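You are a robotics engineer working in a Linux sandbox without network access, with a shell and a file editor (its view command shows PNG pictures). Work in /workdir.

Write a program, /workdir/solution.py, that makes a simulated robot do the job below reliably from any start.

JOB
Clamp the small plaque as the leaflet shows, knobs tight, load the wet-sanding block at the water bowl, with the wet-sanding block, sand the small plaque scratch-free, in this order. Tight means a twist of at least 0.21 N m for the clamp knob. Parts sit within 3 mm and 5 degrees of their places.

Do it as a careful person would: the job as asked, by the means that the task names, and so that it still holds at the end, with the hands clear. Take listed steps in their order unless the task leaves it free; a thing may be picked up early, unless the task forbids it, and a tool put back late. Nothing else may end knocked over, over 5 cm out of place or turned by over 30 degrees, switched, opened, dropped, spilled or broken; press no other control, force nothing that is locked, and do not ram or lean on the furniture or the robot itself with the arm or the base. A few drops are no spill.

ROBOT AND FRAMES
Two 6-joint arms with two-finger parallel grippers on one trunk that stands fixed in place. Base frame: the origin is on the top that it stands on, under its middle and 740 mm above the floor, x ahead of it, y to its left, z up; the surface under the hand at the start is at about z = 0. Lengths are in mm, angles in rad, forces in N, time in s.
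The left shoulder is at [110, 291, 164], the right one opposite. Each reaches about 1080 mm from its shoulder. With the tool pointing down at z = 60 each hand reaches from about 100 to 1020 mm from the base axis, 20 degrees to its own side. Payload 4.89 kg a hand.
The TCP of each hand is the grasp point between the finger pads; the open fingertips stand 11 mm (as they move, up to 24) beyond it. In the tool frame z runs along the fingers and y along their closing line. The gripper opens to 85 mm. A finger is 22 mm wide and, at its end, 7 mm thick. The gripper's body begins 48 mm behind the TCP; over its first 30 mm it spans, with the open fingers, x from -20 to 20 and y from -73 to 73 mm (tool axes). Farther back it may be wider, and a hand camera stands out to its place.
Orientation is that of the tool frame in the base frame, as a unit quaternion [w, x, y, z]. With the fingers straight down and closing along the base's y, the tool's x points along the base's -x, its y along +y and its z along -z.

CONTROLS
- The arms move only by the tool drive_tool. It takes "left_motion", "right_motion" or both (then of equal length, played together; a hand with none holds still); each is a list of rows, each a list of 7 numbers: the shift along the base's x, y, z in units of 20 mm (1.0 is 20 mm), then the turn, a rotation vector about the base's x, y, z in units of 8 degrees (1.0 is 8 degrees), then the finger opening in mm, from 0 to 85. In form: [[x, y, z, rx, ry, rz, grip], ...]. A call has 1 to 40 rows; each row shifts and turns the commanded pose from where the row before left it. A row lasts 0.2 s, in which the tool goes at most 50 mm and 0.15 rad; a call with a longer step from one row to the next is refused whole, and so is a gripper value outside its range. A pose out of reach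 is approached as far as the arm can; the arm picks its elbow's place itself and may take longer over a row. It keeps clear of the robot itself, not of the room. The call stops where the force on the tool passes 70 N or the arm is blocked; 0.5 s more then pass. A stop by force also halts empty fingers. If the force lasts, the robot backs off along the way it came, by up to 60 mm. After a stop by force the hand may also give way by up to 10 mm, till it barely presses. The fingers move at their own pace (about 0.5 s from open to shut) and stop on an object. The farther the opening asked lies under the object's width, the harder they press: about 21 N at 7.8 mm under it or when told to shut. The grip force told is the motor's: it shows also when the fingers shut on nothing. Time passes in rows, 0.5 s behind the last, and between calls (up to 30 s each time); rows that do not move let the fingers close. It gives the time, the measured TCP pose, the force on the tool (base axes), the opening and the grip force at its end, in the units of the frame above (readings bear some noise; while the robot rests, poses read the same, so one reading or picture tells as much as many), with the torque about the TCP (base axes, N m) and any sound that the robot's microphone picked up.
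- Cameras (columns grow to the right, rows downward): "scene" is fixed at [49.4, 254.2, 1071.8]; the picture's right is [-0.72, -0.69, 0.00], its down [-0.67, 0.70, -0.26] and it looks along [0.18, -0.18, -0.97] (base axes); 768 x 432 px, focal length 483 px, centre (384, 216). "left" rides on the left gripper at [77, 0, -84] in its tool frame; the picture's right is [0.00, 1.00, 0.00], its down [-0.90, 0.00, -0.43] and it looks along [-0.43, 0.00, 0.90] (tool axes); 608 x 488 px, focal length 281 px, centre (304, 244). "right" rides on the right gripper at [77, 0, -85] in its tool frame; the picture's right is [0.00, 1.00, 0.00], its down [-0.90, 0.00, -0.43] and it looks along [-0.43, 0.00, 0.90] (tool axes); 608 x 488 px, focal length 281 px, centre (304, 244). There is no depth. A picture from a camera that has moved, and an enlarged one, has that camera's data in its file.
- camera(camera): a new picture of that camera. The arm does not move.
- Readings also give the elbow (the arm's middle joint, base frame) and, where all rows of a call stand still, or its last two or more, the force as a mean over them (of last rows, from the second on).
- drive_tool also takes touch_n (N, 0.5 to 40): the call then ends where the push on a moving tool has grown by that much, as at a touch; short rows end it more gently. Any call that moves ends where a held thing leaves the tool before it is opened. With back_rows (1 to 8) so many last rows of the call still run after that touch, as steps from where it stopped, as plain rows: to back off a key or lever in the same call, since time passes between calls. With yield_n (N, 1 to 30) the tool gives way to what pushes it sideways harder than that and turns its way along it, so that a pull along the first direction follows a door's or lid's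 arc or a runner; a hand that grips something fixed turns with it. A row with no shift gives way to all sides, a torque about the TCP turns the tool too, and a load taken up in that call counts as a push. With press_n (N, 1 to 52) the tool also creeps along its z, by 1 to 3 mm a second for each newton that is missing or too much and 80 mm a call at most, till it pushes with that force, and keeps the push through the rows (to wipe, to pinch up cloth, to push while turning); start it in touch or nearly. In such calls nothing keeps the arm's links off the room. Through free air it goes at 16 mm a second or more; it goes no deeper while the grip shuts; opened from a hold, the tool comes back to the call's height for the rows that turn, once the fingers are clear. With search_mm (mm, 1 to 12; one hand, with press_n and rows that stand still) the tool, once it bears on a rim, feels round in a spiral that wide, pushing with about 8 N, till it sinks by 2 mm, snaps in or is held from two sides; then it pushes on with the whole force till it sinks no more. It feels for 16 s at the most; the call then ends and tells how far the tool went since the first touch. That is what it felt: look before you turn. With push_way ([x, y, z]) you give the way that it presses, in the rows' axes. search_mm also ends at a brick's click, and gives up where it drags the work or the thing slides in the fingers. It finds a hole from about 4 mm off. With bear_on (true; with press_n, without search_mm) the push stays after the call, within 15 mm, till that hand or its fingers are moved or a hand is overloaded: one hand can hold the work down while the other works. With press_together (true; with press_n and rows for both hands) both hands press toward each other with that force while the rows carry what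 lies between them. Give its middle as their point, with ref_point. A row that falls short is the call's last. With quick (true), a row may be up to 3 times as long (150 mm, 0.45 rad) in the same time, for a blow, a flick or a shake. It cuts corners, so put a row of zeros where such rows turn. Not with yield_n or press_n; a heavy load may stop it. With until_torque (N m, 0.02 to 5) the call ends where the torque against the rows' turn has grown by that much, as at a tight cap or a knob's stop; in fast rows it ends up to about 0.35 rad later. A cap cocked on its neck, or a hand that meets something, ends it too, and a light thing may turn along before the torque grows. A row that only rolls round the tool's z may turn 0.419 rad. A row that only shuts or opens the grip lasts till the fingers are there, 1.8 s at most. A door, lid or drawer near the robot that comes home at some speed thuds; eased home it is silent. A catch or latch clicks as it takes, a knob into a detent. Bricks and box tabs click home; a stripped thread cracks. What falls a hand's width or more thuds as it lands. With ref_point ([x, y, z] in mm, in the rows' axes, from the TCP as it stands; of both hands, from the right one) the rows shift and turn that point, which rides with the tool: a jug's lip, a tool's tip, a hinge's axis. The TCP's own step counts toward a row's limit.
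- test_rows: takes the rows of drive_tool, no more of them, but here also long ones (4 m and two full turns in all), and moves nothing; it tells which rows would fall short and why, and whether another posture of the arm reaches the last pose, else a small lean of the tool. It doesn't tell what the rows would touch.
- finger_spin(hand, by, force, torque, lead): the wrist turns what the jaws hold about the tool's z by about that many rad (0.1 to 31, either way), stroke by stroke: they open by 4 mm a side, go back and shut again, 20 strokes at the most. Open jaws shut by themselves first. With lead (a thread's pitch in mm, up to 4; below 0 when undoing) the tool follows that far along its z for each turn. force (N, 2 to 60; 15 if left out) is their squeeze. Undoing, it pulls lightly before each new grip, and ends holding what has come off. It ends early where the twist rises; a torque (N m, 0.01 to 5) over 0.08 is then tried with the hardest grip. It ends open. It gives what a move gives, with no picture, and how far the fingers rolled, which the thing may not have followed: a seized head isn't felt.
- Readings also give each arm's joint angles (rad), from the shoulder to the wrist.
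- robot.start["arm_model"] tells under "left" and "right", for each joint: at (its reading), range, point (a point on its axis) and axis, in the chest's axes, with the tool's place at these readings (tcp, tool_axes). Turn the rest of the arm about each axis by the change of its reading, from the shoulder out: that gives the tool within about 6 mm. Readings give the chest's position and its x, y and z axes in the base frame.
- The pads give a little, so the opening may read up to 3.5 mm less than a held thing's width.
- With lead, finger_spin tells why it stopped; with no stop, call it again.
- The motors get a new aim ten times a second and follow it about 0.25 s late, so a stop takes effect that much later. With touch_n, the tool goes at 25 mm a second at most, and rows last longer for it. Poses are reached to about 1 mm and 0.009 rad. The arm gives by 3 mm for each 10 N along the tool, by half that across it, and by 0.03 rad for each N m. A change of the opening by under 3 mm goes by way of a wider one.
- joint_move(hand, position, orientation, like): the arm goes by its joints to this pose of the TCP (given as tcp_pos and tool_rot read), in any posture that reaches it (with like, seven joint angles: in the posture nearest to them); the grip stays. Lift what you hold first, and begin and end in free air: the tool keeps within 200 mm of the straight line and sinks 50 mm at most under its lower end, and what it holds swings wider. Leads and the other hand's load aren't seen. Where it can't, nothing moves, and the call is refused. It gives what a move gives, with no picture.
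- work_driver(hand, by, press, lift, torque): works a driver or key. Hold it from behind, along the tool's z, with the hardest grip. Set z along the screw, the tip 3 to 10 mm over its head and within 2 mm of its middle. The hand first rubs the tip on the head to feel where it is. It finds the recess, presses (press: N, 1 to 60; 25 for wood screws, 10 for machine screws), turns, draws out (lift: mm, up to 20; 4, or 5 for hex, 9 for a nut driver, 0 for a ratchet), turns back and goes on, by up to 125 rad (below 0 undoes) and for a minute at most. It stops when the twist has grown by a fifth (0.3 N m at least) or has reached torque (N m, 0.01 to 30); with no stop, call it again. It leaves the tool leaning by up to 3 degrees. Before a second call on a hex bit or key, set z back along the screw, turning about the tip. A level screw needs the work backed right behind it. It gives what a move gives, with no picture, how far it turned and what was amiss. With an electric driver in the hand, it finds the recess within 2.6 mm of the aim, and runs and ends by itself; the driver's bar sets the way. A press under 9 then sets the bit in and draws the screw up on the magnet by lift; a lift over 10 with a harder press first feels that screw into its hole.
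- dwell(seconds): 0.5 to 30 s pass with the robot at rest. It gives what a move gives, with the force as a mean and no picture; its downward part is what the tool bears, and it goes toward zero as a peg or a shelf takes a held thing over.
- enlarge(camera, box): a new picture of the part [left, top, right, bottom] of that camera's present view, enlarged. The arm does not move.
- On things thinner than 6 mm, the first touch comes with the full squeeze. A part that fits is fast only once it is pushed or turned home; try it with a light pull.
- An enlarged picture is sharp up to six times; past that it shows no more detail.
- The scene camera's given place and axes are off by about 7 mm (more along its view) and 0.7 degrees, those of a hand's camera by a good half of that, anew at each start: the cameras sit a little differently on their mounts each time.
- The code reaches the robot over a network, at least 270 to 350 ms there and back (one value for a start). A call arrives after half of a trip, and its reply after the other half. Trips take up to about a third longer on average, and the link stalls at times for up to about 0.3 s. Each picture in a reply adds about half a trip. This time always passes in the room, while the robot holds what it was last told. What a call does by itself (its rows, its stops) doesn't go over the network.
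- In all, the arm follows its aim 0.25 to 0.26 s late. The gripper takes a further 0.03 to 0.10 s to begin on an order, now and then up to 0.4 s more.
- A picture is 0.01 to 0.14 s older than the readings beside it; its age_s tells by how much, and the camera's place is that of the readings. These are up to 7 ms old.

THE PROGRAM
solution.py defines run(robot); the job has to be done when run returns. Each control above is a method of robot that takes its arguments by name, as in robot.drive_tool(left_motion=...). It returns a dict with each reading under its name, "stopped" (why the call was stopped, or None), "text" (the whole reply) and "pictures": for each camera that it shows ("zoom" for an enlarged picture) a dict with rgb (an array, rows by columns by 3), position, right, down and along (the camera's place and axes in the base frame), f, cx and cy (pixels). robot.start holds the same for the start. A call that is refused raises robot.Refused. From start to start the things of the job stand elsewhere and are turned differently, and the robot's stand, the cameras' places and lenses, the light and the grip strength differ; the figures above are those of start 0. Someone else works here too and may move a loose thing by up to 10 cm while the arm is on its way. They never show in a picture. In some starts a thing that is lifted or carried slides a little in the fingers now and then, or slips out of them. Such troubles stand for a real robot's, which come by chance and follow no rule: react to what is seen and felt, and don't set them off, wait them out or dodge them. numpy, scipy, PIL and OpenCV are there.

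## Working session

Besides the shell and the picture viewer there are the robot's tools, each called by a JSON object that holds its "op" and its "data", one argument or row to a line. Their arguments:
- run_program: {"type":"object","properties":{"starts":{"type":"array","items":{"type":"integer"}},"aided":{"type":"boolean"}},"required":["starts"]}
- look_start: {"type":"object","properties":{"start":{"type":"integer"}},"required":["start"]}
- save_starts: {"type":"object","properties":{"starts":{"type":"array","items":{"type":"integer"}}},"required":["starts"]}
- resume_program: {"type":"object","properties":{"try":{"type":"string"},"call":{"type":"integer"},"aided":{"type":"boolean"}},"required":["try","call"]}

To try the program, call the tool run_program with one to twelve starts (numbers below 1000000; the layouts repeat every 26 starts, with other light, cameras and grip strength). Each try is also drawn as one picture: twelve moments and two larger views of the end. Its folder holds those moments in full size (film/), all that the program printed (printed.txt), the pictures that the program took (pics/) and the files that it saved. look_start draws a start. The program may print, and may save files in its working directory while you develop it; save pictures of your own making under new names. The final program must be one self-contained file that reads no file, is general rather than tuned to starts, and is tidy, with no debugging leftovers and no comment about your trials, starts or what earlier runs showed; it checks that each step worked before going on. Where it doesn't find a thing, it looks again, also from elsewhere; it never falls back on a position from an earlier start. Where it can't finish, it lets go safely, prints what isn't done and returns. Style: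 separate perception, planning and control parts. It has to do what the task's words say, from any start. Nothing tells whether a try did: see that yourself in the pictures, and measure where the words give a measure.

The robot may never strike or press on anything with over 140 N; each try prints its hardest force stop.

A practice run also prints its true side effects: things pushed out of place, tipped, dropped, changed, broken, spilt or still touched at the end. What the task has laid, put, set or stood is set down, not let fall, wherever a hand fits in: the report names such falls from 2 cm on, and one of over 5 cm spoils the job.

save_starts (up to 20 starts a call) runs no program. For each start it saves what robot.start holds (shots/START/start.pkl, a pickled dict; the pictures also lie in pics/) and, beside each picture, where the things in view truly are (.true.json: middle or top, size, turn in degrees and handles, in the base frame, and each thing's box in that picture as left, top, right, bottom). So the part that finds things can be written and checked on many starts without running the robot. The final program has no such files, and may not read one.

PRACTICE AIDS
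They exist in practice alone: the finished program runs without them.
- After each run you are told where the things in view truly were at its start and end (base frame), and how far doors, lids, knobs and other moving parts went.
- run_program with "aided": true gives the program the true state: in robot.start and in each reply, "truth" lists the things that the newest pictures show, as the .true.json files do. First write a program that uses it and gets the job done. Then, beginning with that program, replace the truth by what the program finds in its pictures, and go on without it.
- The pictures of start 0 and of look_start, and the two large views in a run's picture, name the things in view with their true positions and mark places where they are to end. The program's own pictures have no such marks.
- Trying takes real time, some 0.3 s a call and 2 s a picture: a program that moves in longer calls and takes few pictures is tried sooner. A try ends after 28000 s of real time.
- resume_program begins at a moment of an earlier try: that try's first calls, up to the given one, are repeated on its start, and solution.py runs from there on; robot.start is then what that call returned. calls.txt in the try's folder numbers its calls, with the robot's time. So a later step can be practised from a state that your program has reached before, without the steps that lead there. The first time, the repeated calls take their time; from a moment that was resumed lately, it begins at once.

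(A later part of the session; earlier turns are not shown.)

View /workdir/v/s.png

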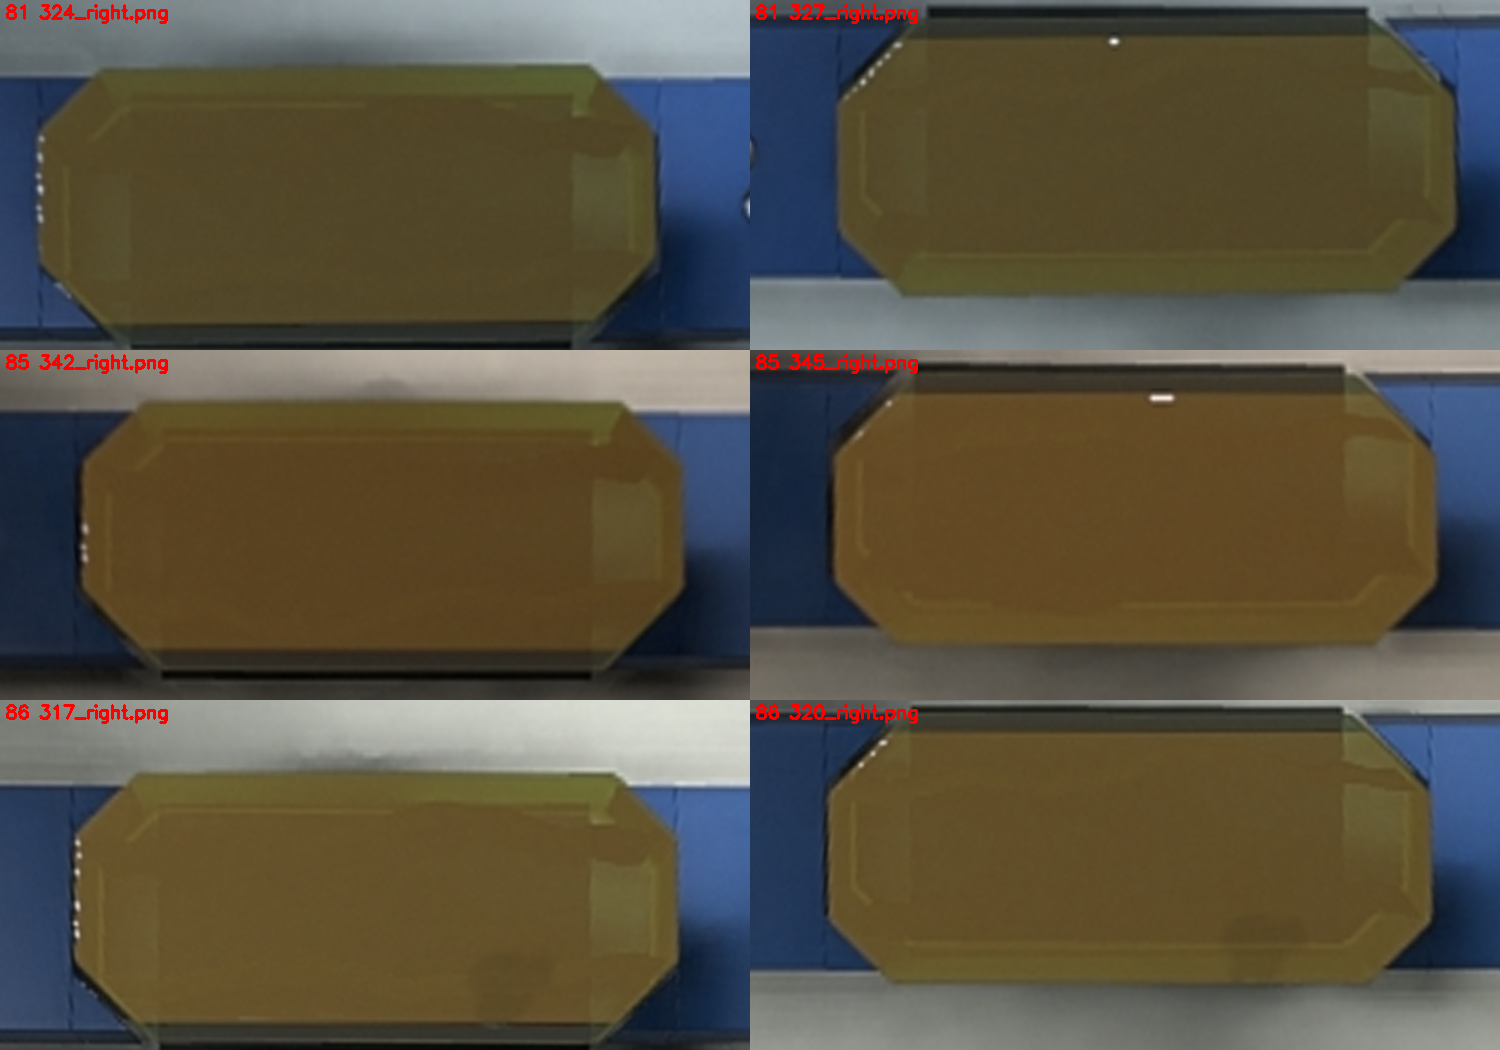

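View /workdir/v/s2.png

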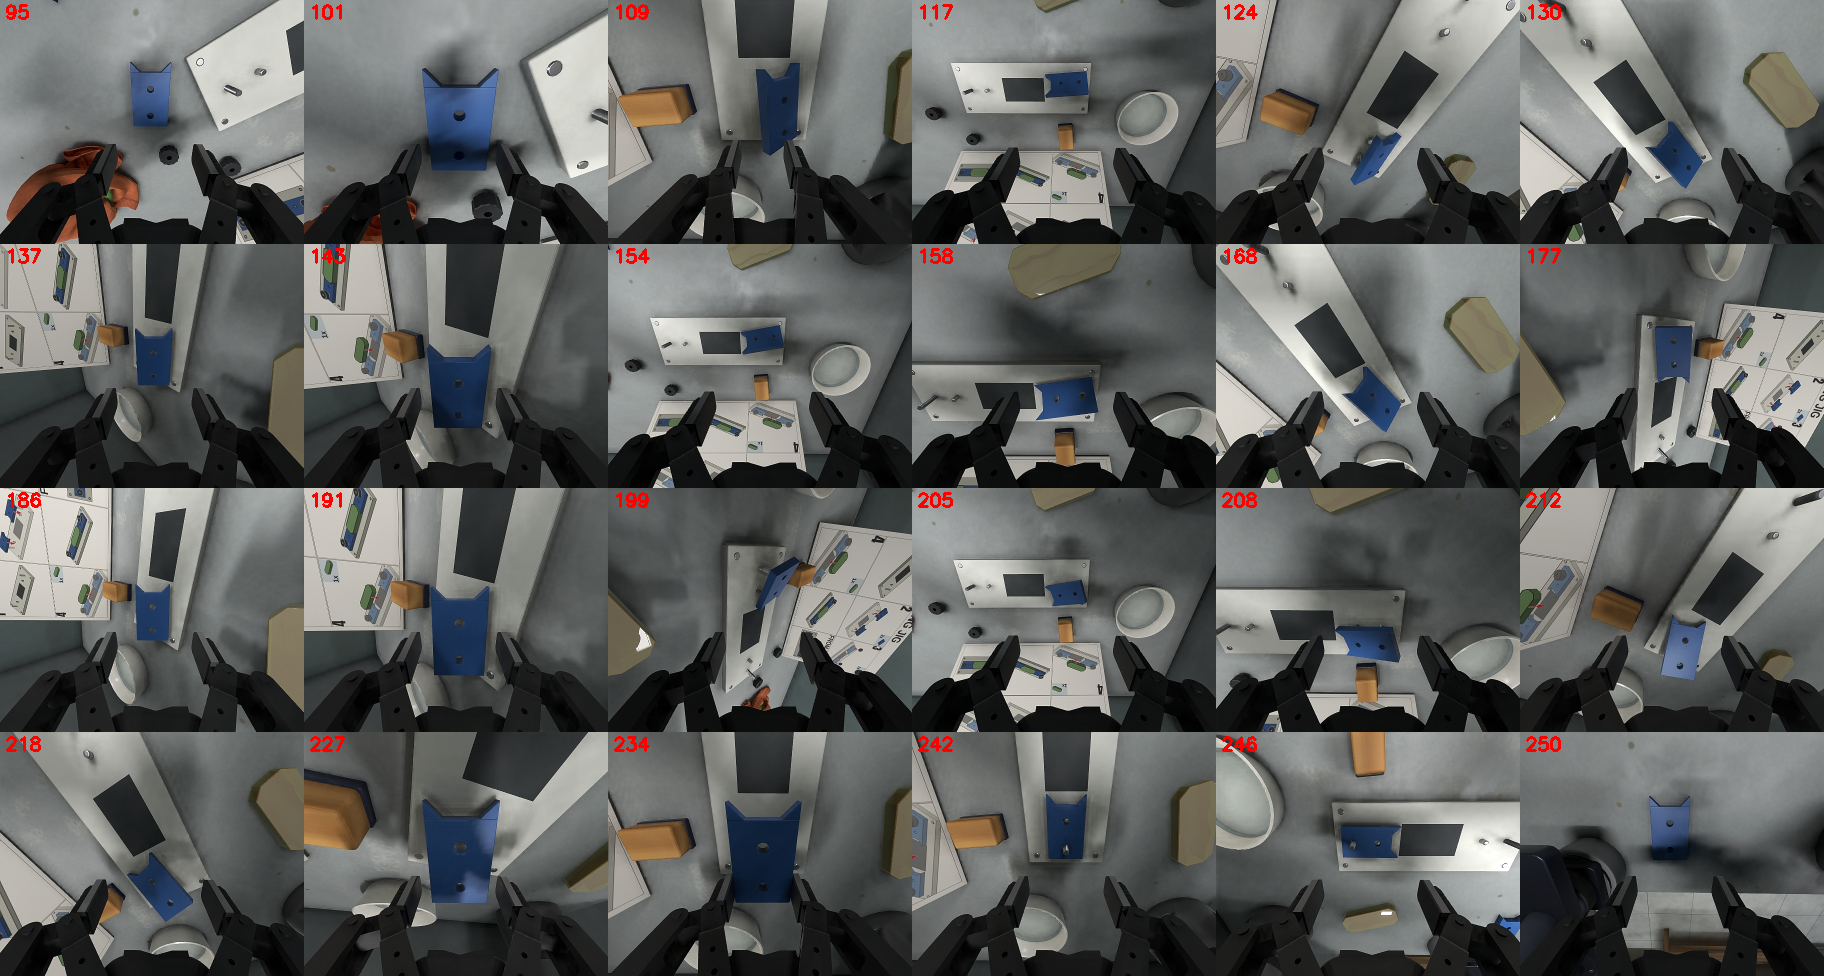

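{"op": "run_program", "data": {
  "starts": [90,91,92,93,94,95,96,97,98,99,100,101],
  "aided": false
}}

```text
start 90: the program ran to its end; ended at 801 s after 261 calls; force stops 0; side effects: none; picture: runs/039_start90/film.png
truly, at the start (base frame, mm): small plaque middle [202.0, 337.0, 9.0], turned -179.0 degrees; jig jaw middle [121.0, -146.0, 6.0], turned -57.0 degrees; jig jaw middle [322.0, -160.0, 6.0], turned 60.0 degrees; clamp knob middle [376.0, 126.0, 10.0], turned -76.0 degrees; clamp knob middle [385.0, -1.0, 10.0], turned 37.0 degrees; wet-sanding block middle [328.0, 321.0, 21.0], turned 114.0 degrees; water bowl middle [236.0, 479.0, 22.0], turned -132.0 degrees; sanding leaflet middle [537.0, 67.0, 133.0], turned -90.0 degrees
truly, at the end (base frame, mm): small plaque middle [245.0, 105.0, 25.0], turned -90.0 degrees; jig jaw middle [244.0, 8.0, 22.0], turned -90.0 degrees; jig jaw middle [244.0, 202.0, 22.0], turned 90.0 degrees; clamp knob middle [245.0, 229.0, 38.0], turned -103.0 degrees; clamp knob middle [245.0, -19.0, 38.0], turned 11.0 degrees; wet-sanding block middle [328.0, 321.0, 21.0], turned 114.0 degrees; water bowl middle [236.0, 479.0, 22.0], turned -132.0 degrees; sanding leaflet middle [537.0, 67.0, 133.0], turned -90.0 degrees; orange t-shirt middle [303.0, -317.0, 31.0]

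start 91: the program ran to its end; ended at 840 s after 273 calls; force stops 0; side effects: none; picture: runs/039_start91/film.png
truly, at the start (base frame, mm): small plaque middle [311.0, 537.0, 9.0], turned -32.0 degrees; jig jaw middle [145.0, 88.0, 6.0], turned -8.0 degrees; jig jaw middle [421.0, 240.0, 6.0], turned 103.0 degrees; clamp knob middle [393.0, 121.0, 10.0], turned 146.0 degrees; clamp knob middle [507.0, 126.0, 10.0], turned 17.0 degrees; wet-sanding block middle [415.0, 407.0, 21.0], turned 163.0 degrees; water bowl middle [111.0, 667.0, 22.0], turned 121.0 degrees; orange t-shirt middle [353.0, -117.0, 31.0]
truly, at the end (base frame, mm): small plaque middle [295.0, 305.0, 25.0], turned -90.0 degrees; jig jaw middle [295.0, 208.0, 22.0], turned -90.0 degrees; jig jaw middle [295.0, 402.0, 22.0], turned 90.0 degrees; clamp knob middle [295.0, 429.0, 38.0], turned 116.0 degrees; clamp knob middle [295.0, 181.0, 38.0], turned -6.0 degrees; wet-sanding block middle [415.0, 407.0, 21.0], turned 164.0 degrees; water bowl middle [111.0, 667.0, 22.0], turned 121.0 degrees; sanding leaflet middle [611.0, 411.0, 133.0], turned -87.0 degrees; orange t-shirt middle [353.0, -117.0, 31.0]

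start 92: the program ran to its end; ended at 849 s after 290 calls; force stops 0; side effects: none; picture: runs/039_start92/film.png
truly, at the start (base frame, mm): small plaque middle [185.0, 272.0, 9.0], turned 29.0 degrees; jig jaw middle [126.0, -43.0, 6.0], turned -43.0 degrees; jig jaw middle [167.0, 80.0, 6.0], turned 76.0 degrees; clamp knob middle [419.0, 21.0, 10.0], turned -6.0 degrees; clamp knob middle [470.0, -74.0, 10.0], turned -1.0 degrees; wet-sanding block middle [426.0, 123.0, 21.0], turned 69.0 degrees; water bowl middle [350.0, 459.0, 22.0], turned -147.0 degrees; sanding leaflet middle [596.0, 181.0, 133.0], turned -83.0 degrees
truly, at the end (base frame, mm): small plaque middle [295.0, 105.0, 25.0], turned 90.0 degrees; jig jaw middle [295.0, 8.0, 22.0], turned -90.0 degrees; jig jaw middle [295.0, 202.0, 22.0], turned 90.0 degrees; clamp knob middle [295.0, 229.0, 38.0], turned -27.0 degrees; clamp knob middle [295.0, -19.0, 38.0], turned -12.0 degrees; wet-sanding block middle [427.0, 123.0, 21.0], turned 70.0 degrees; water bowl middle [350.0, 459.0, 22.0], turned -147.0 degrees; sanding leaflet middle [596.0, 181.0, 133.0], turned -83.0 degrees; orange t-shirt middle [353.0, -317.0, 31.0]
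Setback (tighten the second knob): the clamp knob is no longer where it was.

start 93: the program ran to its end; ended at 989 s after 337 calls; force stops 0; side effects: none; picture: runs/039_start93/film.png
truly, at the start (base frame, mm): small plaque middle [36.0, 285.0, 9.0], turned -178.0 degrees; jig jaw middle [71.0, -121.0, 6.0], turned -152.0 degrees; jig jaw middle [60.0, 116.0, 6.0], turned -150.0 degrees; clamp knob middle [340.0, -111.0, 10.0], turned 65.0 degrees; clamp knob middle [289.0, -173.0, 10.0], turned -41.0 degrees; wet-sanding block middle [302.0, 199.0, 21.0], turned 20.0 degrees; water bowl middle [312.0, 461.0, 22.0], turned 54.0 degrees; sanding leaflet middle [507.0, 33.0, 133.0], turned -89.0 degrees
truly, at the end (base frame, mm): small plaque middle [70.0, 285.0, 9.0], turned -177.0 degrees; jig jaw middle [195.0, 8.0, 22.0], turned -90.0 degrees; jig jaw middle [194.0, 202.0, 22.0], turned 90.0 degrees; clamp knob middle [195.0, 229.0, 38.0], turned -12.0 degrees; clamp knob middle [195.0, -19.0, 38.0], turned -46.0 degrees; wet-sanding block middle [302.0, 199.0, 21.0], turned 20.0 degrees; water bowl middle [312.0, 461.0, 22.0], turned 54.0 degrees
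Setback (fit the second jaw): the jig jaw slipped out of the fingers.
Setback (lay the plaque between the jaws): the left arm cannot make way.
Setback (lay the plaque between the jaws): the left arm cannot make way.
Setback (lay the plaque between the jaws): the left arm cannot make way.
Setback (lay the plaque between the jaws): the left arm cannot make way.
Setback (lay the plaque between the jaws): the left arm cannot make way.
Setback (lay the plaque between the jaws): the right arm finds no clear way.
Setback (lay the plaque between the jaws): the left arm cannot make way.
Setback (lay the plaque between the jaws): the left arm cannot make way.
Setback (lay the plaque between the jaws): the left arm cannot make way.
Setback (lay the plaque between the jaws): the right hand does not get to its place.
Stopped: could not lay the plaque between the jaws. Not done: lay the plaque between the jaws; wet the block and sand the plaque; put the block back.

start 94: the program ran to its end; ended at 891 s after 319 calls; force stops 0; side effects: none; picture: runs/039_start94/film.png
truly, at the start (base frame, mm): small plaque middle [235.0, 358.0, 9.0], turned -173.0 degrees; jig jaw middle [208.0, -134.0, 6.0], turned -121.0 degrees; jig jaw middle [123.0, 64.0, 6.0], turned -30.0 degrees; clamp knob middle [425.0, -26.0, 10.0], turned -23.0 degrees; clamp knob middle [418.0, -139.0, 10.0], turned 107.0 degrees; wet-sanding block middle [433.0, 100.0, 21.0], turned -61.0 degrees; water bowl middle [333.0, 495.0, 22.0], turned -85.0 degrees; sanding leaflet middle [610.0, 215.0, 133.0], turned -85.0 degrees; orange t-shirt middle [353.0, -317.0, 31.0]
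truly, at the end (base frame, mm): small plaque middle [295.0, 105.0, 25.0], turned -90.0 degrees; jig jaw middle [295.0, 8.0, 22.0], turned -90.0 degrees; jig jaw middle [295.0, 202.0, 22.0], turned 90.0 degrees; clamp knob middle [295.0, 229.0, 38.0], turned -33.0 degrees; clamp knob middle [295.0, -19.0, 38.0], turned 70.0 degrees; wet-sanding block middle [433.0, 99.0, 21.0], turned -61.0 degrees; water bowl middle [333.0, 495.0, 22.0], turned -85.0 degrees; sanding leaflet middle [610.0, 215.0, 133.0], turned -85.0 degrees; orange t-shirt middle [353.0, -317.0, 31.0]
Setback (wet the block and sand the plaque): the sanding block slipped out of the fingers.
Setback (wet the block and sand the plaque): the sanding block is no longer where it was.

start 95: the program ran to its end; ended at 788 s after 259 calls; force stops 0; side effects: none; picture: runs/039_start95/film.png
truly, at the start (base frame, mm): small plaque middle [256.0, 437.0, 9.0], turned 104.0 degrees; jig jaw middle [135.0, 124.0, 6.0], turned 139.0 degrees; jig jaw middle [121.0, -135.0, 6.0], turned -29.0 degrees; clamp knob middle [412.0, 9.0, 10.0], turned -131.0 degrees; clamp knob middle [446.0, -73.0, 10.0], turned -110.0 degrees; wet-sanding block middle [361.0, 319.0, 21.0], turned -174.0 degrees; water bowl middle [433.0, 473.0, 22.0], turned 179.0 degrees; sanding leaflet middle [595.0, 103.0, 133.0], turned -87.0 degrees
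truly, at the end (base frame, mm): small plaque middle [296.0, 105.0, 25.0], turned 90.0 degrees; jig jaw middle [296.0, 202.0, 22.0], turned 90.0 degrees; jig jaw middle [294.0, 8.0, 22.0], turned -90.0 degrees; clamp knob middle [295.0, 229.0, 38.0], turned -168.0 degrees; clamp knob middle [295.0, -19.0, 38.0], turned -133.0 degrees; wet-sanding block middle [361.0, 318.0, 21.0], turned -174.0 degrees; water bowl middle [433.0, 473.0, 22.0], turned 179.0 degrees; sanding leaflet middle [595.0, 103.0, 133.0], turned -87.0 degrees; orange t-shirt middle [353.0, -317.0, 31.0]

start 96: the program ran to its end; ended at 818 s after 295 calls; force stops 0; side effects: none; picture: runs/039_start96/film.png
truly, at the start (base frame, mm): small plaque middle [110.0, 234.0, 9.0], turned 58.0 degrees; jig jaw middle [135.0, 53.0, 6.0], turned 136.0 degrees; jig jaw middle [119.0, -69.0, 6.0], turned -38.0 degrees; clamp knob middle [256.0, -86.0, 10.0], turned 14.0 degrees; clamp knob middle [386.0, -133.0, 10.0], turned -38.0 degrees; wet-sanding block middle [384.0, 292.0, 21.0], turned -8.0 degrees; water bowl middle [359.0, 430.0, 22.0], turned -142.0 degrees; sanding leaflet middle [594.0, 83.0, 133.0], turned -93.0 degrees
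truly, at the end (base frame, mm): small plaque middle [295.0, 106.0, 25.0], turned 90.0 degrees; jig jaw middle [295.0, 202.0, 22.0], turned 90.0 degrees; jig jaw middle [294.0, 8.0, 22.0], turned -90.0 degrees; clamp knob middle [295.0, 229.0, 38.0], turned -82.0 degrees; clamp knob middle [295.0, -19.0, 38.0], turned -60.0 degrees; wet-sanding block middle [383.0, 294.0, 21.0], turned -8.0 degrees; water bowl middle [359.0, 430.0, 22.0], turned -142.0 degrees; sanding leaflet middle [594.0, 83.0, 133.0], turned -93.0 degrees; orange t-shirt middle [353.0, -317.0, 31.0]
Setback (tighten the first knob): the clamp knob is no longer where it was.

start 97: the program ran to its end; ended at 788 s after 261 calls; force stops 0; side effects: none; picture: runs/039_start97/film.png
truly, at the start (base frame, mm): small plaque middle [127.0, 230.0, 9.0], turned 13.0 degrees; jig jaw middle [178.0, -68.0, 6.0], turned -110.0 degrees; jig jaw middle [141.0, 51.0, 6.0], turned -61.0 degrees; clamp knob middle [420.0, 3.0, 10.0], turned 13.0 degrees; clamp knob middle [348.0, -129.0, 10.0], turned 86.0 degrees; wet-sanding block middle [417.0, 118.0, 21.0], turned 25.0 degrees; water bowl middle [365.0, 445.0, 22.0], turned -107.0 degrees; sanding leaflet middle [599.0, 163.0, 133.0], turned -84.0 degrees
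truly, at the end (base frame, mm): small plaque middle [295.0, 105.0, 25.0], turned 90.0 degrees; jig jaw middle [295.0, 8.0, 22.0], turned -90.0 degrees; jig jaw middle [294.0, 202.0, 22.0], turned 91.0 degrees; clamp knob middle [295.0, 229.0, 38.0], turned 0.0 degrees; clamp knob middle [295.0, -19.0, 38.0], turned 75.0 degrees; wet-sanding block middle [417.0, 118.0, 21.0], turned 26.0 degrees; water bowl middle [365.0, 445.0, 22.0], turned -107.0 degrees; sanding leaflet middle [599.0, 163.0, 133.0], turned -84.0 degrees; orange t-shirt middle [353.0, -317.0, 31.0]

start 98: the program ran to its end; ended at 802 s after 259 calls; force stops 0; side effects: none; picture: runs/039_start98/film.png
truly, at the start (base frame, mm): small plaque middle [250.0, 414.0, 9.0], turned 3.0 degrees; jig jaw middle [107.0, 132.0, 6.0], turned -45.0 degrees; jig jaw middle [121.0, 7.0, 6.0], turned 104.0 degrees; clamp knob middle [421.0, 148.0, 10.0], turned 168.0 degrees; clamp knob middle [401.0, 9.0, 10.0], turned 1.0 degrees; wet-sanding block middle [407.0, 222.0, 21.0], turned 91.0 degrees; water bowl middle [456.0, 537.0, 22.0], turned -109.0 degrees; sanding leaflet middle [584.0, 205.0, 133.0], turned -90.0 degrees; orange t-shirt middle [353.0, -217.0, 31.0]
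truly, at the end (base frame, mm): small plaque middle [295.0, 204.0, 25.0], turned 90.0 degrees; jig jaw middle [295.0, 302.0, 22.0], turned 90.0 degrees; jig jaw middle [296.0, 108.0, 22.0], turned -90.0 degrees; clamp knob middle [295.0, 329.0, 38.0], turned 151.0 degrees; clamp knob middle [295.0, 81.0, 38.0], turned -24.0 degrees; wet-sanding block middle [409.0, 222.0, 21.0], turned 91.0 degrees; water bowl middle [456.0, 537.0, 22.0], turned -109.0 degrees; sanding leaflet middle [584.0, 205.0, 133.0], turned -90.0 degrees; orange t-shirt middle [353.0, -217.0, 31.0]

start 99: the program ran to its end; ended at 777 s after 278 calls; force stops 0; side effects: none; picture: runs/039_start99/film.png
truly, at the start (base frame, mm): small plaque middle [114.0, 191.0, 9.0], turned 129.0 degrees; jig jaw middle [324.0, -139.0, 6.0], turned -108.0 degrees; jig jaw middle [115.0, -29.0, 6.0], turned -57.0 degrees; clamp knob middle [406.0, -73.0, 10.0], turned -58.0 degrees; clamp knob middle [401.0, -200.0, 10.0], turned 38.0 degrees; wet-sanding block middle [259.0, 325.0, 21.0], turned -23.0 degrees; water bowl middle [333.0, 477.0, 22.0], turned -42.0 degrees; sanding leaflet middle [604.0, 122.0, 133.0], turned -95.0 degrees
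truly, at the end (base frame, mm): small plaque middle [295.0, 104.0, 25.0], turned 90.0 degrees; jig jaw middle [295.0, 8.0, 22.0], turned -90.0 degrees; jig jaw middle [295.0, 202.0, 22.0], turned 90.0 degrees; clamp knob middle [295.0, 229.0, 38.0], turned -79.0 degrees; clamp knob middle [295.0, -19.0, 38.0], turned 8.0 degrees; wet-sanding block middle [260.0, 325.0, 21.0], turned -23.0 degrees; water bowl middle [333.0, 477.0, 22.0], turned -42.0 degrees; sanding leaflet middle [604.0, 122.0, 133.0], turned -95.0 degrees; orange t-shirt middle [353.0, -317.0, 31.0]

start 100: the program ran to its end; ended at 784 s after 261 calls; force stops 0; side effects: none; picture: runs/039_start100/film.png
truly, at the start (base frame, mm): small plaque middle [150.0, 279.0, 9.0], turned 32.0 degrees; jig jaw middle [167.0, 55.0, 6.0], turned -139.0 degrees; jig jaw middle [323.0, -145.0, 6.0], turned -70.0 degrees; clamp knob middle [493.0, -82.0, 10.0], turned -176.0 degrees; clamp knob middle [448.0, -185.0, 10.0], turned -72.0 degrees; wet-sanding block middle [400.0, 284.0, 21.0], turned -66.0 degrees; water bowl middle [338.0, 419.0, 22.0], turned 79.0 degrees; sanding leaflet middle [595.0, 184.0, 133.0], turned -87.0 degrees
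truly, at the end (base frame, mm): small plaque middle [295.0, 104.0, 25.0], turned 90.0 degrees; jig jaw middle [295.0, 202.0, 22.0], turned 90.0 degrees; jig jaw middle [296.0, 8.0, 22.0], turned -90.0 degrees; clamp knob middle [295.0, -19.0, 38.0], turned 134.0 degrees; clamp knob middle [295.0, 229.0, 38.0], turned -80.0 degrees; wet-sanding block middle [401.0, 284.0, 21.0], turned -66.0 degrees; water bowl middle [338.0, 419.0, 22.0], turned 79.0 degrees; sanding leaflet middle [595.0, 184.0, 133.0], turned -87.0 degrees; orange t-shirt middle [353.0, -317.0, 31.0]

start 101: the program ran to its end; ended at 802 s after 259 calls; force stops 0; side effects: none; picture: runs/039_start101/film.png
truly, at the start (base frame, mm): small plaque middle [194.0, 293.0, 9.0], turned 17.0 degrees; jig jaw middle [102.0, -41.0, 6.0], turned -80.0 degrees; jig jaw middle [227.0, -114.0, 6.0], turned -59.0 degrees; clamp knob middle [412.0, 101.0, 10.0], turned 2.0 degrees; clamp knob middle [453.0, -179.0, 10.0], turned 163.0 degrees; wet-sanding block middle [409.0, 210.0, 21.0], turned -100.0 degrees; water bowl middle [297.0, 447.0, 22.0], turned -17.0 degrees; sanding leaflet middle [594.0, 109.0, 133.0], turned -93.0 degrees
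truly, at the end (base frame, mm): small plaque middle [294.0, 104.0, 25.0], turned 90.0 degrees; jig jaw middle [295.0, 8.0, 22.0], turned -90.0 degrees; jig jaw middle [294.0, 202.0, 22.0], turned 90.0 degrees; clamp knob middle [295.0, 229.0, 38.0], turned -32.0 degrees; clamp knob middle [295.0, -19.0, 38.0], turned 156.0 degrees; wet-sanding block middle [409.0, 209.0, 21.0], turned -100.0 degrees; water bowl middle [297.0, 447.0, 22.0], turned -17.0 degrees; sanding leaflet middle [594.0, 109.0, 133.0], turned -93.0 degrees; orange t-shirt middle [353.0, -317.0, 31.0]
```

View /workdir/runs/039_start93/film.png

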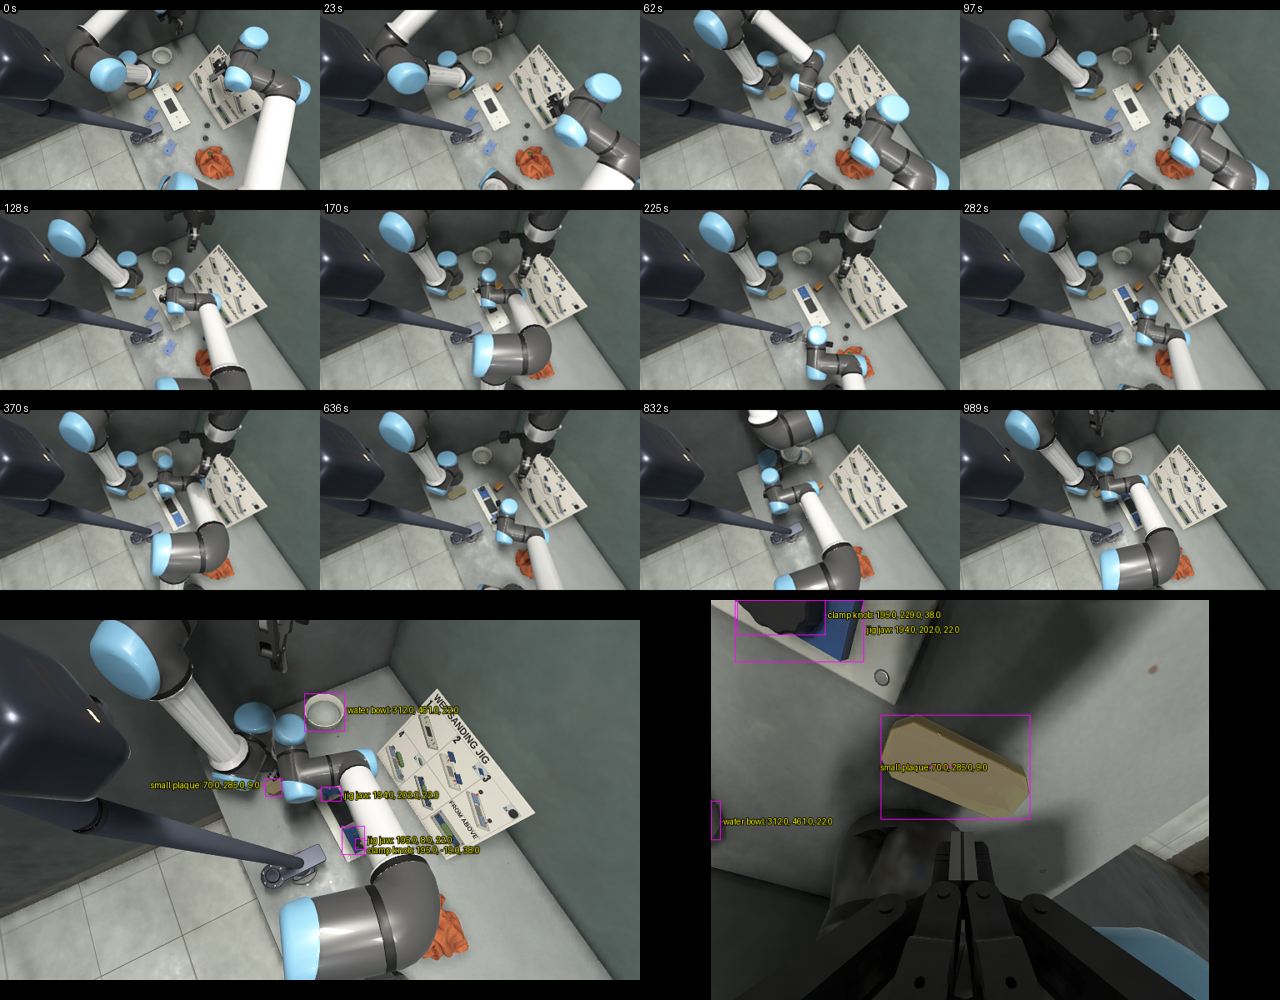

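```bash
cd /workdir && cat src/d_route.py
```

```text
@dataclass
class Room:
    """What is known of the surroundings."""
    wall: float
    leaflet: Leaflet
    cloth: np.ndarray = field(default_factory=lambda: np.zeros((0, 2)))    # the places that it covers
    things: list = field(default_factory=list)
    tried: list = field(default_factory=list)    # side and tool pose of each grasp that was attempted

    def tries_at(self, side, pose):
        return sum(s == side and distance(p, pose) < 10 and angle(p, pose) < 0.15 for s, p in self.tried)

    def pinches_cloth(self, tool, opening):
        tips = [(x, y * opening, fingertip_reach(opening)) for x in (-8, 8) for y in (-0.55, -0.4, 0.4, 0.55)]
        return (np.linalg.norm(apply(tool, tips)[:, None, :2] - self.cloth, axis=-1) < 6).any()

    def levels(self, place):
        """The heights at which something may rest near a place."""
        near = [t for t in self.things if t.distance([*place[:2], t.middle[2]]) < (65 if t.kind is BOWL else 10)]
        return [0.0] + [BOWL_FLOOR if t.kind is BOWL else t.pose[2, 3] + t.kind.size[2] for t in near]

    def fixture_gap(self, spheres):
        """The gap to the side wall and the leaflet, for each pose."""
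        gap = np.minimum(self.wall - spheres[..., 1], self.leaflet.distance(spheres[..., :3]))
        return (gap - spheres[..., 3]).min(-1)

    def thing_gap(self, spheres, ignore=()):
        """The gap to the things on the table, for each pose."""
        gaps = [(thing.distance(spheres[..., :3]) - spheres[..., 3]).min(-1)
                for thing in self.things if thing not in ignore]
        return np.min(gaps, axis=0) if gaps else np.full(spheres.shape[:-2], np.inf)


@dataclass
class Mover:
    """An arm as it is about to move: what it carries and what it has to keep clear of."""
    side: str
    room: Room
    opening: float = 85.0
    load: np.ndarray = None
    other: np.ndarray = None
    ignore: tuple = ()

    def shape(self, poses):
        return ArmShape(self.side, poses, self.opening, self.load)

    def margins(self, poses):
        """Spare room at each pose (poses x kinds of limit); below zero it is too tight."""
        arm = self.shape(poses)
        tool = np.concatenate([arm.hand, arm.load], 1)
        moving = np.concatenate([arm.trunk[:, 5:], arm.forearm, tool], 1)
        return np.stack([
            arm.joint_room,
            sphere_gap(tool, arm.trunk) - 12,
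            sphere_gap(moving, POLE) - 2,
            sphere_gap(moving, self.other) - 15,
            self.room.fixture_gap(moving) - 10,
            self.room.thing_gap(tool, self.ignore) - 2,
            np.where(arm.hand[..., 3] > 12, arm.hand[..., 2] - arm.hand[..., 3], np.inf).min(-1) - 4], -1)

    def margin(self, poses):
        return float(self.margins(poses).min())

    def glide(self, start, goal, bow=0.0, stride=32.0):
        """Poses from start to goal: straight, or with bow 1 on an arc round the arm's foot."""
        foot = ARM_FOOT[self.side]
        ends = self.shape([start, goal])
        yaws, tilts = zip(*map(yaw_and_tilt, (start, goal)))
        joints_way = np.diff(ends.roll + ends.azimuth)[0]
        spin = joints_way + wrap(yaws[1] - yaws[0] - joints_way)
        a, b = start[:3, 3] - foot, goal[:3, 3] - foot
        bearing, radius = np.arctan2([a[1], b[1]], [a[0], b[0]]), np.hypot([a[0], b[0]], [a[1], b[1]])
        length = np.linalg.norm(b - a)
        if bow:
            length = np.linalg.norm([radius.max() * np.ptp(bearing), np.ptp(radius), b[2] - a[2]])
        count = int(np.ceil(max(length / stride, (abs(spin) + np.linalg.norm(tilts[1] - tilts[0])) / 0.13, 1)))
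        poses = []
        for t in np.arange(1, count + 1) / count:
            place = a + t * (b - a)
            heading = np.interp(t, [0, 1], bearing)
            arc = np.interp(t, [0, 1], radius) * np.array([np.cos(heading), np.sin(heading)])
            place[:2] += bow * (arc - place[:2])
            tilt = tilts[0] + t * (tilts[1] - tilts[0])
            poses.append(flat(*(foot + place), yaws[0] + t * spin) @ turn(*tilt) @ DOWN)
        return poses

    def routes(self, start, goal, tries=60):
        """Clear ways from start to goal, the plainest first."""
        allowed = np.minimum(self.margins([start, goal]).min(0) - 3, 0)
        for vias, bow in itertools.islice(self.detours(start, goal), tries):
            stops = [start, *vias, goal]
            if vias and (self.margins(vias) < allowed).any():
                continue
            path = [pose for a, b in zip(stops, stops[1:]) for pose in self.glide(a, b, bow)]
            if (self.margins(path) >= allowed).all():
                yield path

    @staticmethod
    def detours(start, goal):
        """Stops on the way and the bow between them, for ever wider ways round."""
        def placed(orientation, place):
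            pose = orientation.copy()
            pose[:3, 3] = place
            return pose

        a, b = start[:3, 3], goal[:3, 3]
        top = max(a[2], b[2])
        level = [placed(start, [*a[:2], top]), placed(goal, [*b[:2], top])]
        for vias in ([], level, [placed(goal, a)], [placed(start, b)]):
            yield from ((vias, 0.0), (vias, 1.0))
        chance = np.random.default_rng(0)
        for spread in itertools.count(60, 6):
            middle = (a + b) / 2 + [*chance.uniform(-spread, spread, 2), 0]
            middle[2] = top + chance.choice([0, 1]) * chance.uniform(0, spread)
            ends = [[start], [goal], [start, goal]][chance.integers(3)]
            yield [placed(end, middle) for end in ends], float(chance.integers(2))


def yaw_and_tilt(pose):
    """Split a tool's orientation into a turn about the vertical and a tilt that rides with it."""
    z, w = Rotation.from_matrix((pose @ DOWN)[:3, :3]).as_quat()[2:]
    yaw = wrap(2 * np.arctan2(z, w))
    return yaw, Rotation.from_matrix((turn(z=-yaw) @ pose @ DOWN)[:3, :3]).as_rotvec()
```

```bash
cd /workdir && cat src/f_control.py
```

```text
# ----------------------------------------------------------------------------
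# Control
# ----------------------------------------------------------------------------

WALL_DOUBT = 8.0    # of the side wall's place, till the camera that sees it is calibrated


class Link:
    """The line to the robot. It keeps the newest readings."""

    def __init__(self, robot):
        self.robot, self.readings = robot, robot.start

    def call(self, control, **arguments):
        try:
            reply = getattr(self.robot, control)(**arguments)
        except self.robot.Refused as refusal:
            raise Setback(f"the robot refused {control}: {refusal}") from refusal
        if control not in ("camera", "test_rows"):
            self.readings = reply
        return reply


class Arm:
    """One arm: its readings, what it holds and its elementary moves."""
    MOST_ROWS = 40

    def __init__(self, link, side):
        self.link, self.side = link, side
        self.grip = 85.0
        self.thing = None    # what it holds,
        self.hold = None     # and that thing's pose in the tool frame
        self.mount = inv(self.pose) @ camera_pose(link.readings["pictures"][side])

    @property
    def pose(self):
        w, x, y, z = self.link.readings[f"{self.side}_tool_rot"]
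        return shift(*self.link.readings[f"{self.side}_tcp_pos"]) @ turn(*Rotation.from_quat([x, y, z, w]).as_rotvec())

    @property
    def width(self):
        return float(np.clip(self.link.readings[f"{self.side}_width"], 0, 85))

    @property
    def holding(self):
        return self.thing is not None and abs(self.width - grip_width(self.thing.kind, inv(self.hold))) < 5

    def motion(self, poses):
        """The rows that lead through poses, as an argument for the robot."""
        rows = [[*((b[:3, 3] - a[:3, 3]) / 20).tolist(), *(rotation_between(a, b) / deg(8)).tolist(), self.grip]
                for a, b in zip([self.pose, *poses], poses)]
        return {f"{self.side}_motion": rows}

    def drive(self, poses, **options):
        """Go through poses. Gives the robot's reason if it stopped at a touch or at the end of a search."""
        for first in range(0, len(poses), self.MOST_ROWS):
            reply = self.link.call("drive_tool", **self.motion(poses[first:first + self.MOST_ROWS]), **options)
            stopped = reply["stopped"] or ""
            if self.thing and ("left the tool" in stopped or not self.holding):
                self.thing.pose = self.pose @ self.hold
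                raise Slip(f"the {self.thing.kind.name} slipped out of the fingers")
            if stopped and (not options or "passed its limit" in stopped or "blocked" in stopped):
                raise Setback(f"the {self.side} arm stopped: {stopped}")
            if stopped:
                return stopped
        return None

    def can_follow(self, path):
        stride = 1 + len(path) // self.MOST_ROWS
        return "would fall short" not in self.link.call("test_rows", **self.motion(path[::-stride][::-1]))["text"]

    def move(self, goal, stride=12.0):
        self.drive(line(self.pose, goal, stride))

    def settle(self, goal, tolerance=0.7):
        """Move to a goal nearby and make up for what is missing."""
        for _ in range(5):
            self.move(goal)
            if distance(self.pose, goal) < tolerance and angle(self.pose, goal) < 0.01:
                return
        if distance(self.pose, goal) > 2.5:
            raise Setback(f"the {self.side} hand does not get to its place")

    def feel(self, goal, touch, stride=2.5):
        """Go slowly towards a goal till the hand touches something. Tells whether it did."""
        return self.drive(line(self.pose, goal, stride), touch_n=touch) is not None

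    def press(self, force, poses=None, **options):
        """Bear down with a force while going through poses, or standing still."""
        self.drive(poses or [self.pose] * 3, press_n=force, push_way=[0, 0, -1], **options)

    def set_grip(self, opening):
        if opening != self.grip:
            self.grip = float(opening)
            self.drive([self.pose])

    def let_go(self):
        thing, self.thing = self.thing, None
        thing.pose = self.pose @ self.hold
        self.set_grip(opening_for(thing.kind, inv(self.hold)))
        return thing

    def spin(self, way, **options):
        """Screw what is between the fingers down (way 1) or off (-1). Gives why it stopped and how far it turned."""
        stopped, rolled = None, 0.0
        while not stopped and rolled < 1.5 * THREAD_ANGLE:
            reply = self.link.call("finger_spin", hand=self.side, by=way * 19, lead=way * THREAD_PITCH, **options)
            stopped, rolled = reply["stopped"], rolled + max(abs(reply["fingers rolled"]), 1.0)
        self.grip = self.width
        return stopped or "", rolled


class Cell:
    """Both arms in their surroundings: getting about, looking, and keeping the room's model up to date."""

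    def __init__(self, robot):
        self.link = Link(robot)
        self.arms = {side: Arm(self.link, side) for side in SIDES}
        self.room = Room(np.inf, Leaflet(shift(380), np.inf))    # till the leaflet is seen, keep off the whole back
        self.views = [self.view_of(self.arms[side], robot.start["pictures"][side]) for side in SIDES]
        left_arm = self.spheres(self.arms["left"])
        self.room.wall = (find_wall(self.views[1]) or (left_arm[:, 1] + left_arm[:, 3]).max() + 18) - WALL_DOUBT
        self.jig = self.pocket = None
        self.lost = []

    def other(self, arm):
        return self.arms[other_side(arm.side)]

    @staticmethod
    def spheres(arm):
        return ArmShape(arm.side, arm.pose, arm.width).all[0]

    def mover(self, arm):
        load = load_spheres(arm.thing.kind, arm.hold) if arm.thing else None
        return Mover(arm.side, self.room, arm.width, load, self.spheres(self.other(arm)), (arm.thing,))

    def try_travel(self, arm, goal):
        """Go to a goal by a clear way, if there is one as things stand."""
        if distance(arm.pose, goal) < 2 and angle(arm.pose, goal) < 0.02:
            return True
        for path in itertools.islice(self.mover(arm).routes(arm.pose, goal), 5):
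            if arm.can_follow(path):
                arm.drive(path)
                return distance(arm.pose, goal) < 12 and angle(arm.pose, goal) < 0.1
        return False

    def travel(self, arm, goal):
        """Go to a goal; the other arm makes way if it has to."""
        if self.mover(arm).margin([goal]) >= 0 and self.try_travel(arm, goal):
            return
        alone = replace(self.mover(arm), other=column(other_side(arm.side)))
        self.make_way(arm, next(alone.routes(arm.pose, goal), [goal])[::-3])
        if not self.try_travel(arm, goal):
            raise Setback(f"the {arm.side} arm finds no clear way")

    def make_way(self, arm, poses, may_retreat=True):
        """Park the other arm clear of this one's poses. If this one bars its way, it gives way first."""
        idle = self.other(arm)
        spheres = self.mover(arm).shape(poses).all.reshape(-1, 4)
        choices = parking_poses(self.mover(idle), idle.pose, spheres)[:5]
        if any(self.try_travel(idle, pose) for pose in choices[:1 if may_retreat else 5]):
            return
        if not (may_retreat and choices):
            raise Setback(f"the {idle.side} arm cannot make way")
        alone = replace(self.mover(idle), other=column(arm.side))
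        self.make_way(idle, next(alone.routes(idle.pose, choices[0]), choices[:1])[::-3], False)
        self.make_way(arm, poses, False)

    def view_of(self, arm, picture):
        """A view in which the robot, the wall and the leaflet are marked as hidden."""
        view = View(picture, arm.pose @ arm.mount)
        view.hide_spheres(ArmShape(arm.side, arm.pose).trunk[0])
        view.hide_spheres(np.concatenate([self.spheres(self.other(arm)), POLE]))
        for body in gripper_bodies(arm.width):
            view.hide(apply(arm.pose, body))
        if np.isfinite(self.room.leaflet.doubt):
            self.rule_out_fixtures(view)
        return view

    def rule_out_fixtures(self, view):
        view.rule_out(self.room.leaflet.corners())
        view.rule_out([(x, self.room.wall + 15, z) for x in (-300, 900) for z in (0, 250)])

    def look(self, arm):
        return self.view_of(arm, self.link.call("camera", camera=arm.side)["pictures"][arm.side])

    def look_from(self, viewpoints, most=np.inf):
        """Views from those viewpoints (side, place, height, yaw) that can be reached, taken as they are asked for."""
        for side, place, height, yaw in viewpoints:
            pose = vantage(side, self.room, place, height, yaw)
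            if pose is None or most == 0:
                continue
            try:
                self.travel(self.arms[side], pose)
                self.arms[side].set_grip(85)
            except Setback:
                continue
            most -= 1
            yield self.look(self.arms[side])

    def look_across(self, arm, pose):
        """A view of a place from a quarter turn further round than the hand stands, if it can be had."""
        yaws = yaw_and_tilt(arm.pose)[0] + deg([90, -90, 180])
        return list(self.look_from(((arm.side, pose[:2, 3], pose[2, 3] + 130, yaw) for yaw in yaws), 1))

    def look_over_jig(self):
        """Views of the jig from both its long sides."""
        return [view for yaw in yaw_of(self.jig) + deg([90, -90])
                for view in self.look_from(((side, self.jig[:2, 3], 150, yaw) for side in SIDES), 1)]

    def explore(self):
        """Look over the table for the leaflet and the things of the job."""
        for arm in self.arms.values():
            self.try_travel(arm, raised(arm.pose, max(380 - arm.pose[2, 3], 0)))
        for slant in (0, -30, 30):
            self.views += self.look_from(overviews(self.room.wall, slant))
            leaflet = find_leaflet(self.views)
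            if leaflet:
                self.room.leaflet = leaflet
                for view in self.views:
                    self.rule_out_fixtures(view)
                break
        for kind, count in ((JIG, 1), (JAW, 2), (KNOB, 2), (PLAQUE, 1), (BLOCK, 1), (BOWL, 1)):
            fits = [fit for view in self.views for fit in detect(view, kind, self.table_area())]
            self.room.things += [Thing(kind, fit.pose) for fit in best_attested(fits)[:count]]
        self.room.cloth = find_cloth(self.views, self.table_area())

    def table_area(self):
        return 0, 560, self.room.wall - 900, self.room.wall - 40

    def lose(self, thing):
        if thing not in self.lost:
            self.room.things.remove(thing)
            self.lost.append(thing)

    def loose(self, kind):
        """The loose things of a kind. What is lost is searched for first."""
        if not any(thing.kind is kind and thing.loose for thing in self.room.things + self.lost):
            self.lost.append(Thing(kind, flat(280, self.room.wall - 450)))
        while self.lost:
            self.search(self.lost[0])
            self.room.things.append(self.lost.pop(0))
        return [thing for thing in self.room.things if thing.kind is kind and thing.loose]

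    def search(self, thing):
        """Find a thing's pose anew: spot it from above, then look at it from all sides.

        The longer that takes, the poorer a fit will do.
        """
        kind, glimpses, best = thing.kind, [], Fit(thing.kind, thing.pose, 0, 0)
        for count, view in enumerate(self.look_from(closer_views(self.room.wall, thing.middle[:2]))):
            bar = max(0.8 - 0.03 * count, 0.6)
            self.views.append(view)
            places = sightings(self.without_twins(view, kind), kind, self.table_area())[:6]
            glimpses += [(locate([view], kind, place, self.room.levels(place)).merit, place, view) for place in places]
            glimpses.sort(key=lambda glimpse: -glimpse[0])
            for merit, place, first in glimpses[:2]:
                if merit > bar > best.merit:
                    glimpses = [glimpse for glimpse in glimpses if np.linalg.norm(glimpse[1] - place) > 15]
                    best = max(best, self.inspect(kind, place, first), key=lambda fit: fit.merit)
            if best.merit >= bar:
                thing.pose = nearest_twin(kind, best.pose, thing.pose)
                return
        raise Failure(f"no {kind.name} was found")

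    def inspect(self, kind, place, first):
        """The fit of a thing near a place, seen from all sides. It has no merit if that thing is known already."""
        views = [self.without_twins(view, kind) for view in self.look_from(views_round(place), 4)]
        fit = locate([first, *views], kind, place, self.room.levels(place))
        known = any(t.kind is kind and distance(t.pose, fit.pose) < 10 for t in self.room.things)
        return fit if len(views) >= 2 and not known else replace(fit, seen=0)

    def without_twins(self, view, kind):
        """A view in which the known things of a kind are ruled out."""
        for thing in self.room.things:
            if thing.kind is kind:
                view.rule_out(thing.corners())
        return view

    def calibrate(self):
        """Measure each hand camera's mount, and where exactly the jig and the wall are."""
        jig = self.loose(JIG)[0]
        poses = []
        for side in SIDES[::-1]:
            views = list(self.look_from(calibration_views(side, jig.pose)))
            if len(views) >= 3:
                error, fit = calibrate(views, jig.pose)
                if fit.good:
                    self.arms[side].mount = self.arms[side].mount @ error
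                    poses += [fit.pose] * len(views)
                    if side == "left":
                        self.views[1].camera = self.views[1].camera @ error
                        self.room.wall = find_wall(self.views[1]) or self.room.wall
        if not poses:
            self.lose(jig)
            raise Setback("the jig could not be measured")
        self.jig = jig.pose = flat(*np.mean(poses, 0)[:3, 3], yaw_of(np.mean(poses, 0)))
        jig.loose = False
        self.room.things += [Thing(STUD, self.jig @ shift(x), False) for x in (STUD_AT, -STUD_AT)]

    def measure_pocket(self):
        """Measure the place between the jaws: they have some play and turn with their knobs."""
        views = self.look_over_jig()
        jaws, knobs = ([thing for thing in self.room.things if thing.kind is kind] for kind in (JAW, KNOB))
        for view, knob in itertools.product(views, knobs):
            view.hide(knob.corners())
        for jaw in jaws if views else ():
            fit = fit_pose(views, JAW, jaw.pose, ON_ITS_PINS)
            if fit.good:
                jaw.pose = fit.pose
        self.pocket = pocket_between(jaws)

    def confirm(self, arm, thing):
        """Look at a thing from close by and bring its pose up to date. Tells by how far that changed.

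        The more often a search has led to the thing, the poorer a fit will do.
        """
        before = thing.pose
        fit = fit_pose([self.look(arm)], thing.kind, before, ranges=(NEAR, FAR, VERY_FAR))
        if fit.seen < 0.3 or fit.support < np.clip(0.8 - 0.1 * thing.fumbles, 0.5, 0.7):
            self.lose(thing)
            raise Setback(f"the {thing.kind.name} is no longer where it was")
        thing.pose = nearest_twin(thing.kind, fit.pose, before)
        return distance(before, thing.pose) + thing.kind.size[0] / 2 * angle(before, thing.pose)

    def check_hold(self, arm):
        """Look how the held thing sits in the fingers."""
        fit = fit_held(self.look(arm), arm.thing.kind, arm.pose, arm.hold)
        if fit.good:
            arm.hold = inv(arm.pose) @ fit.pose
```

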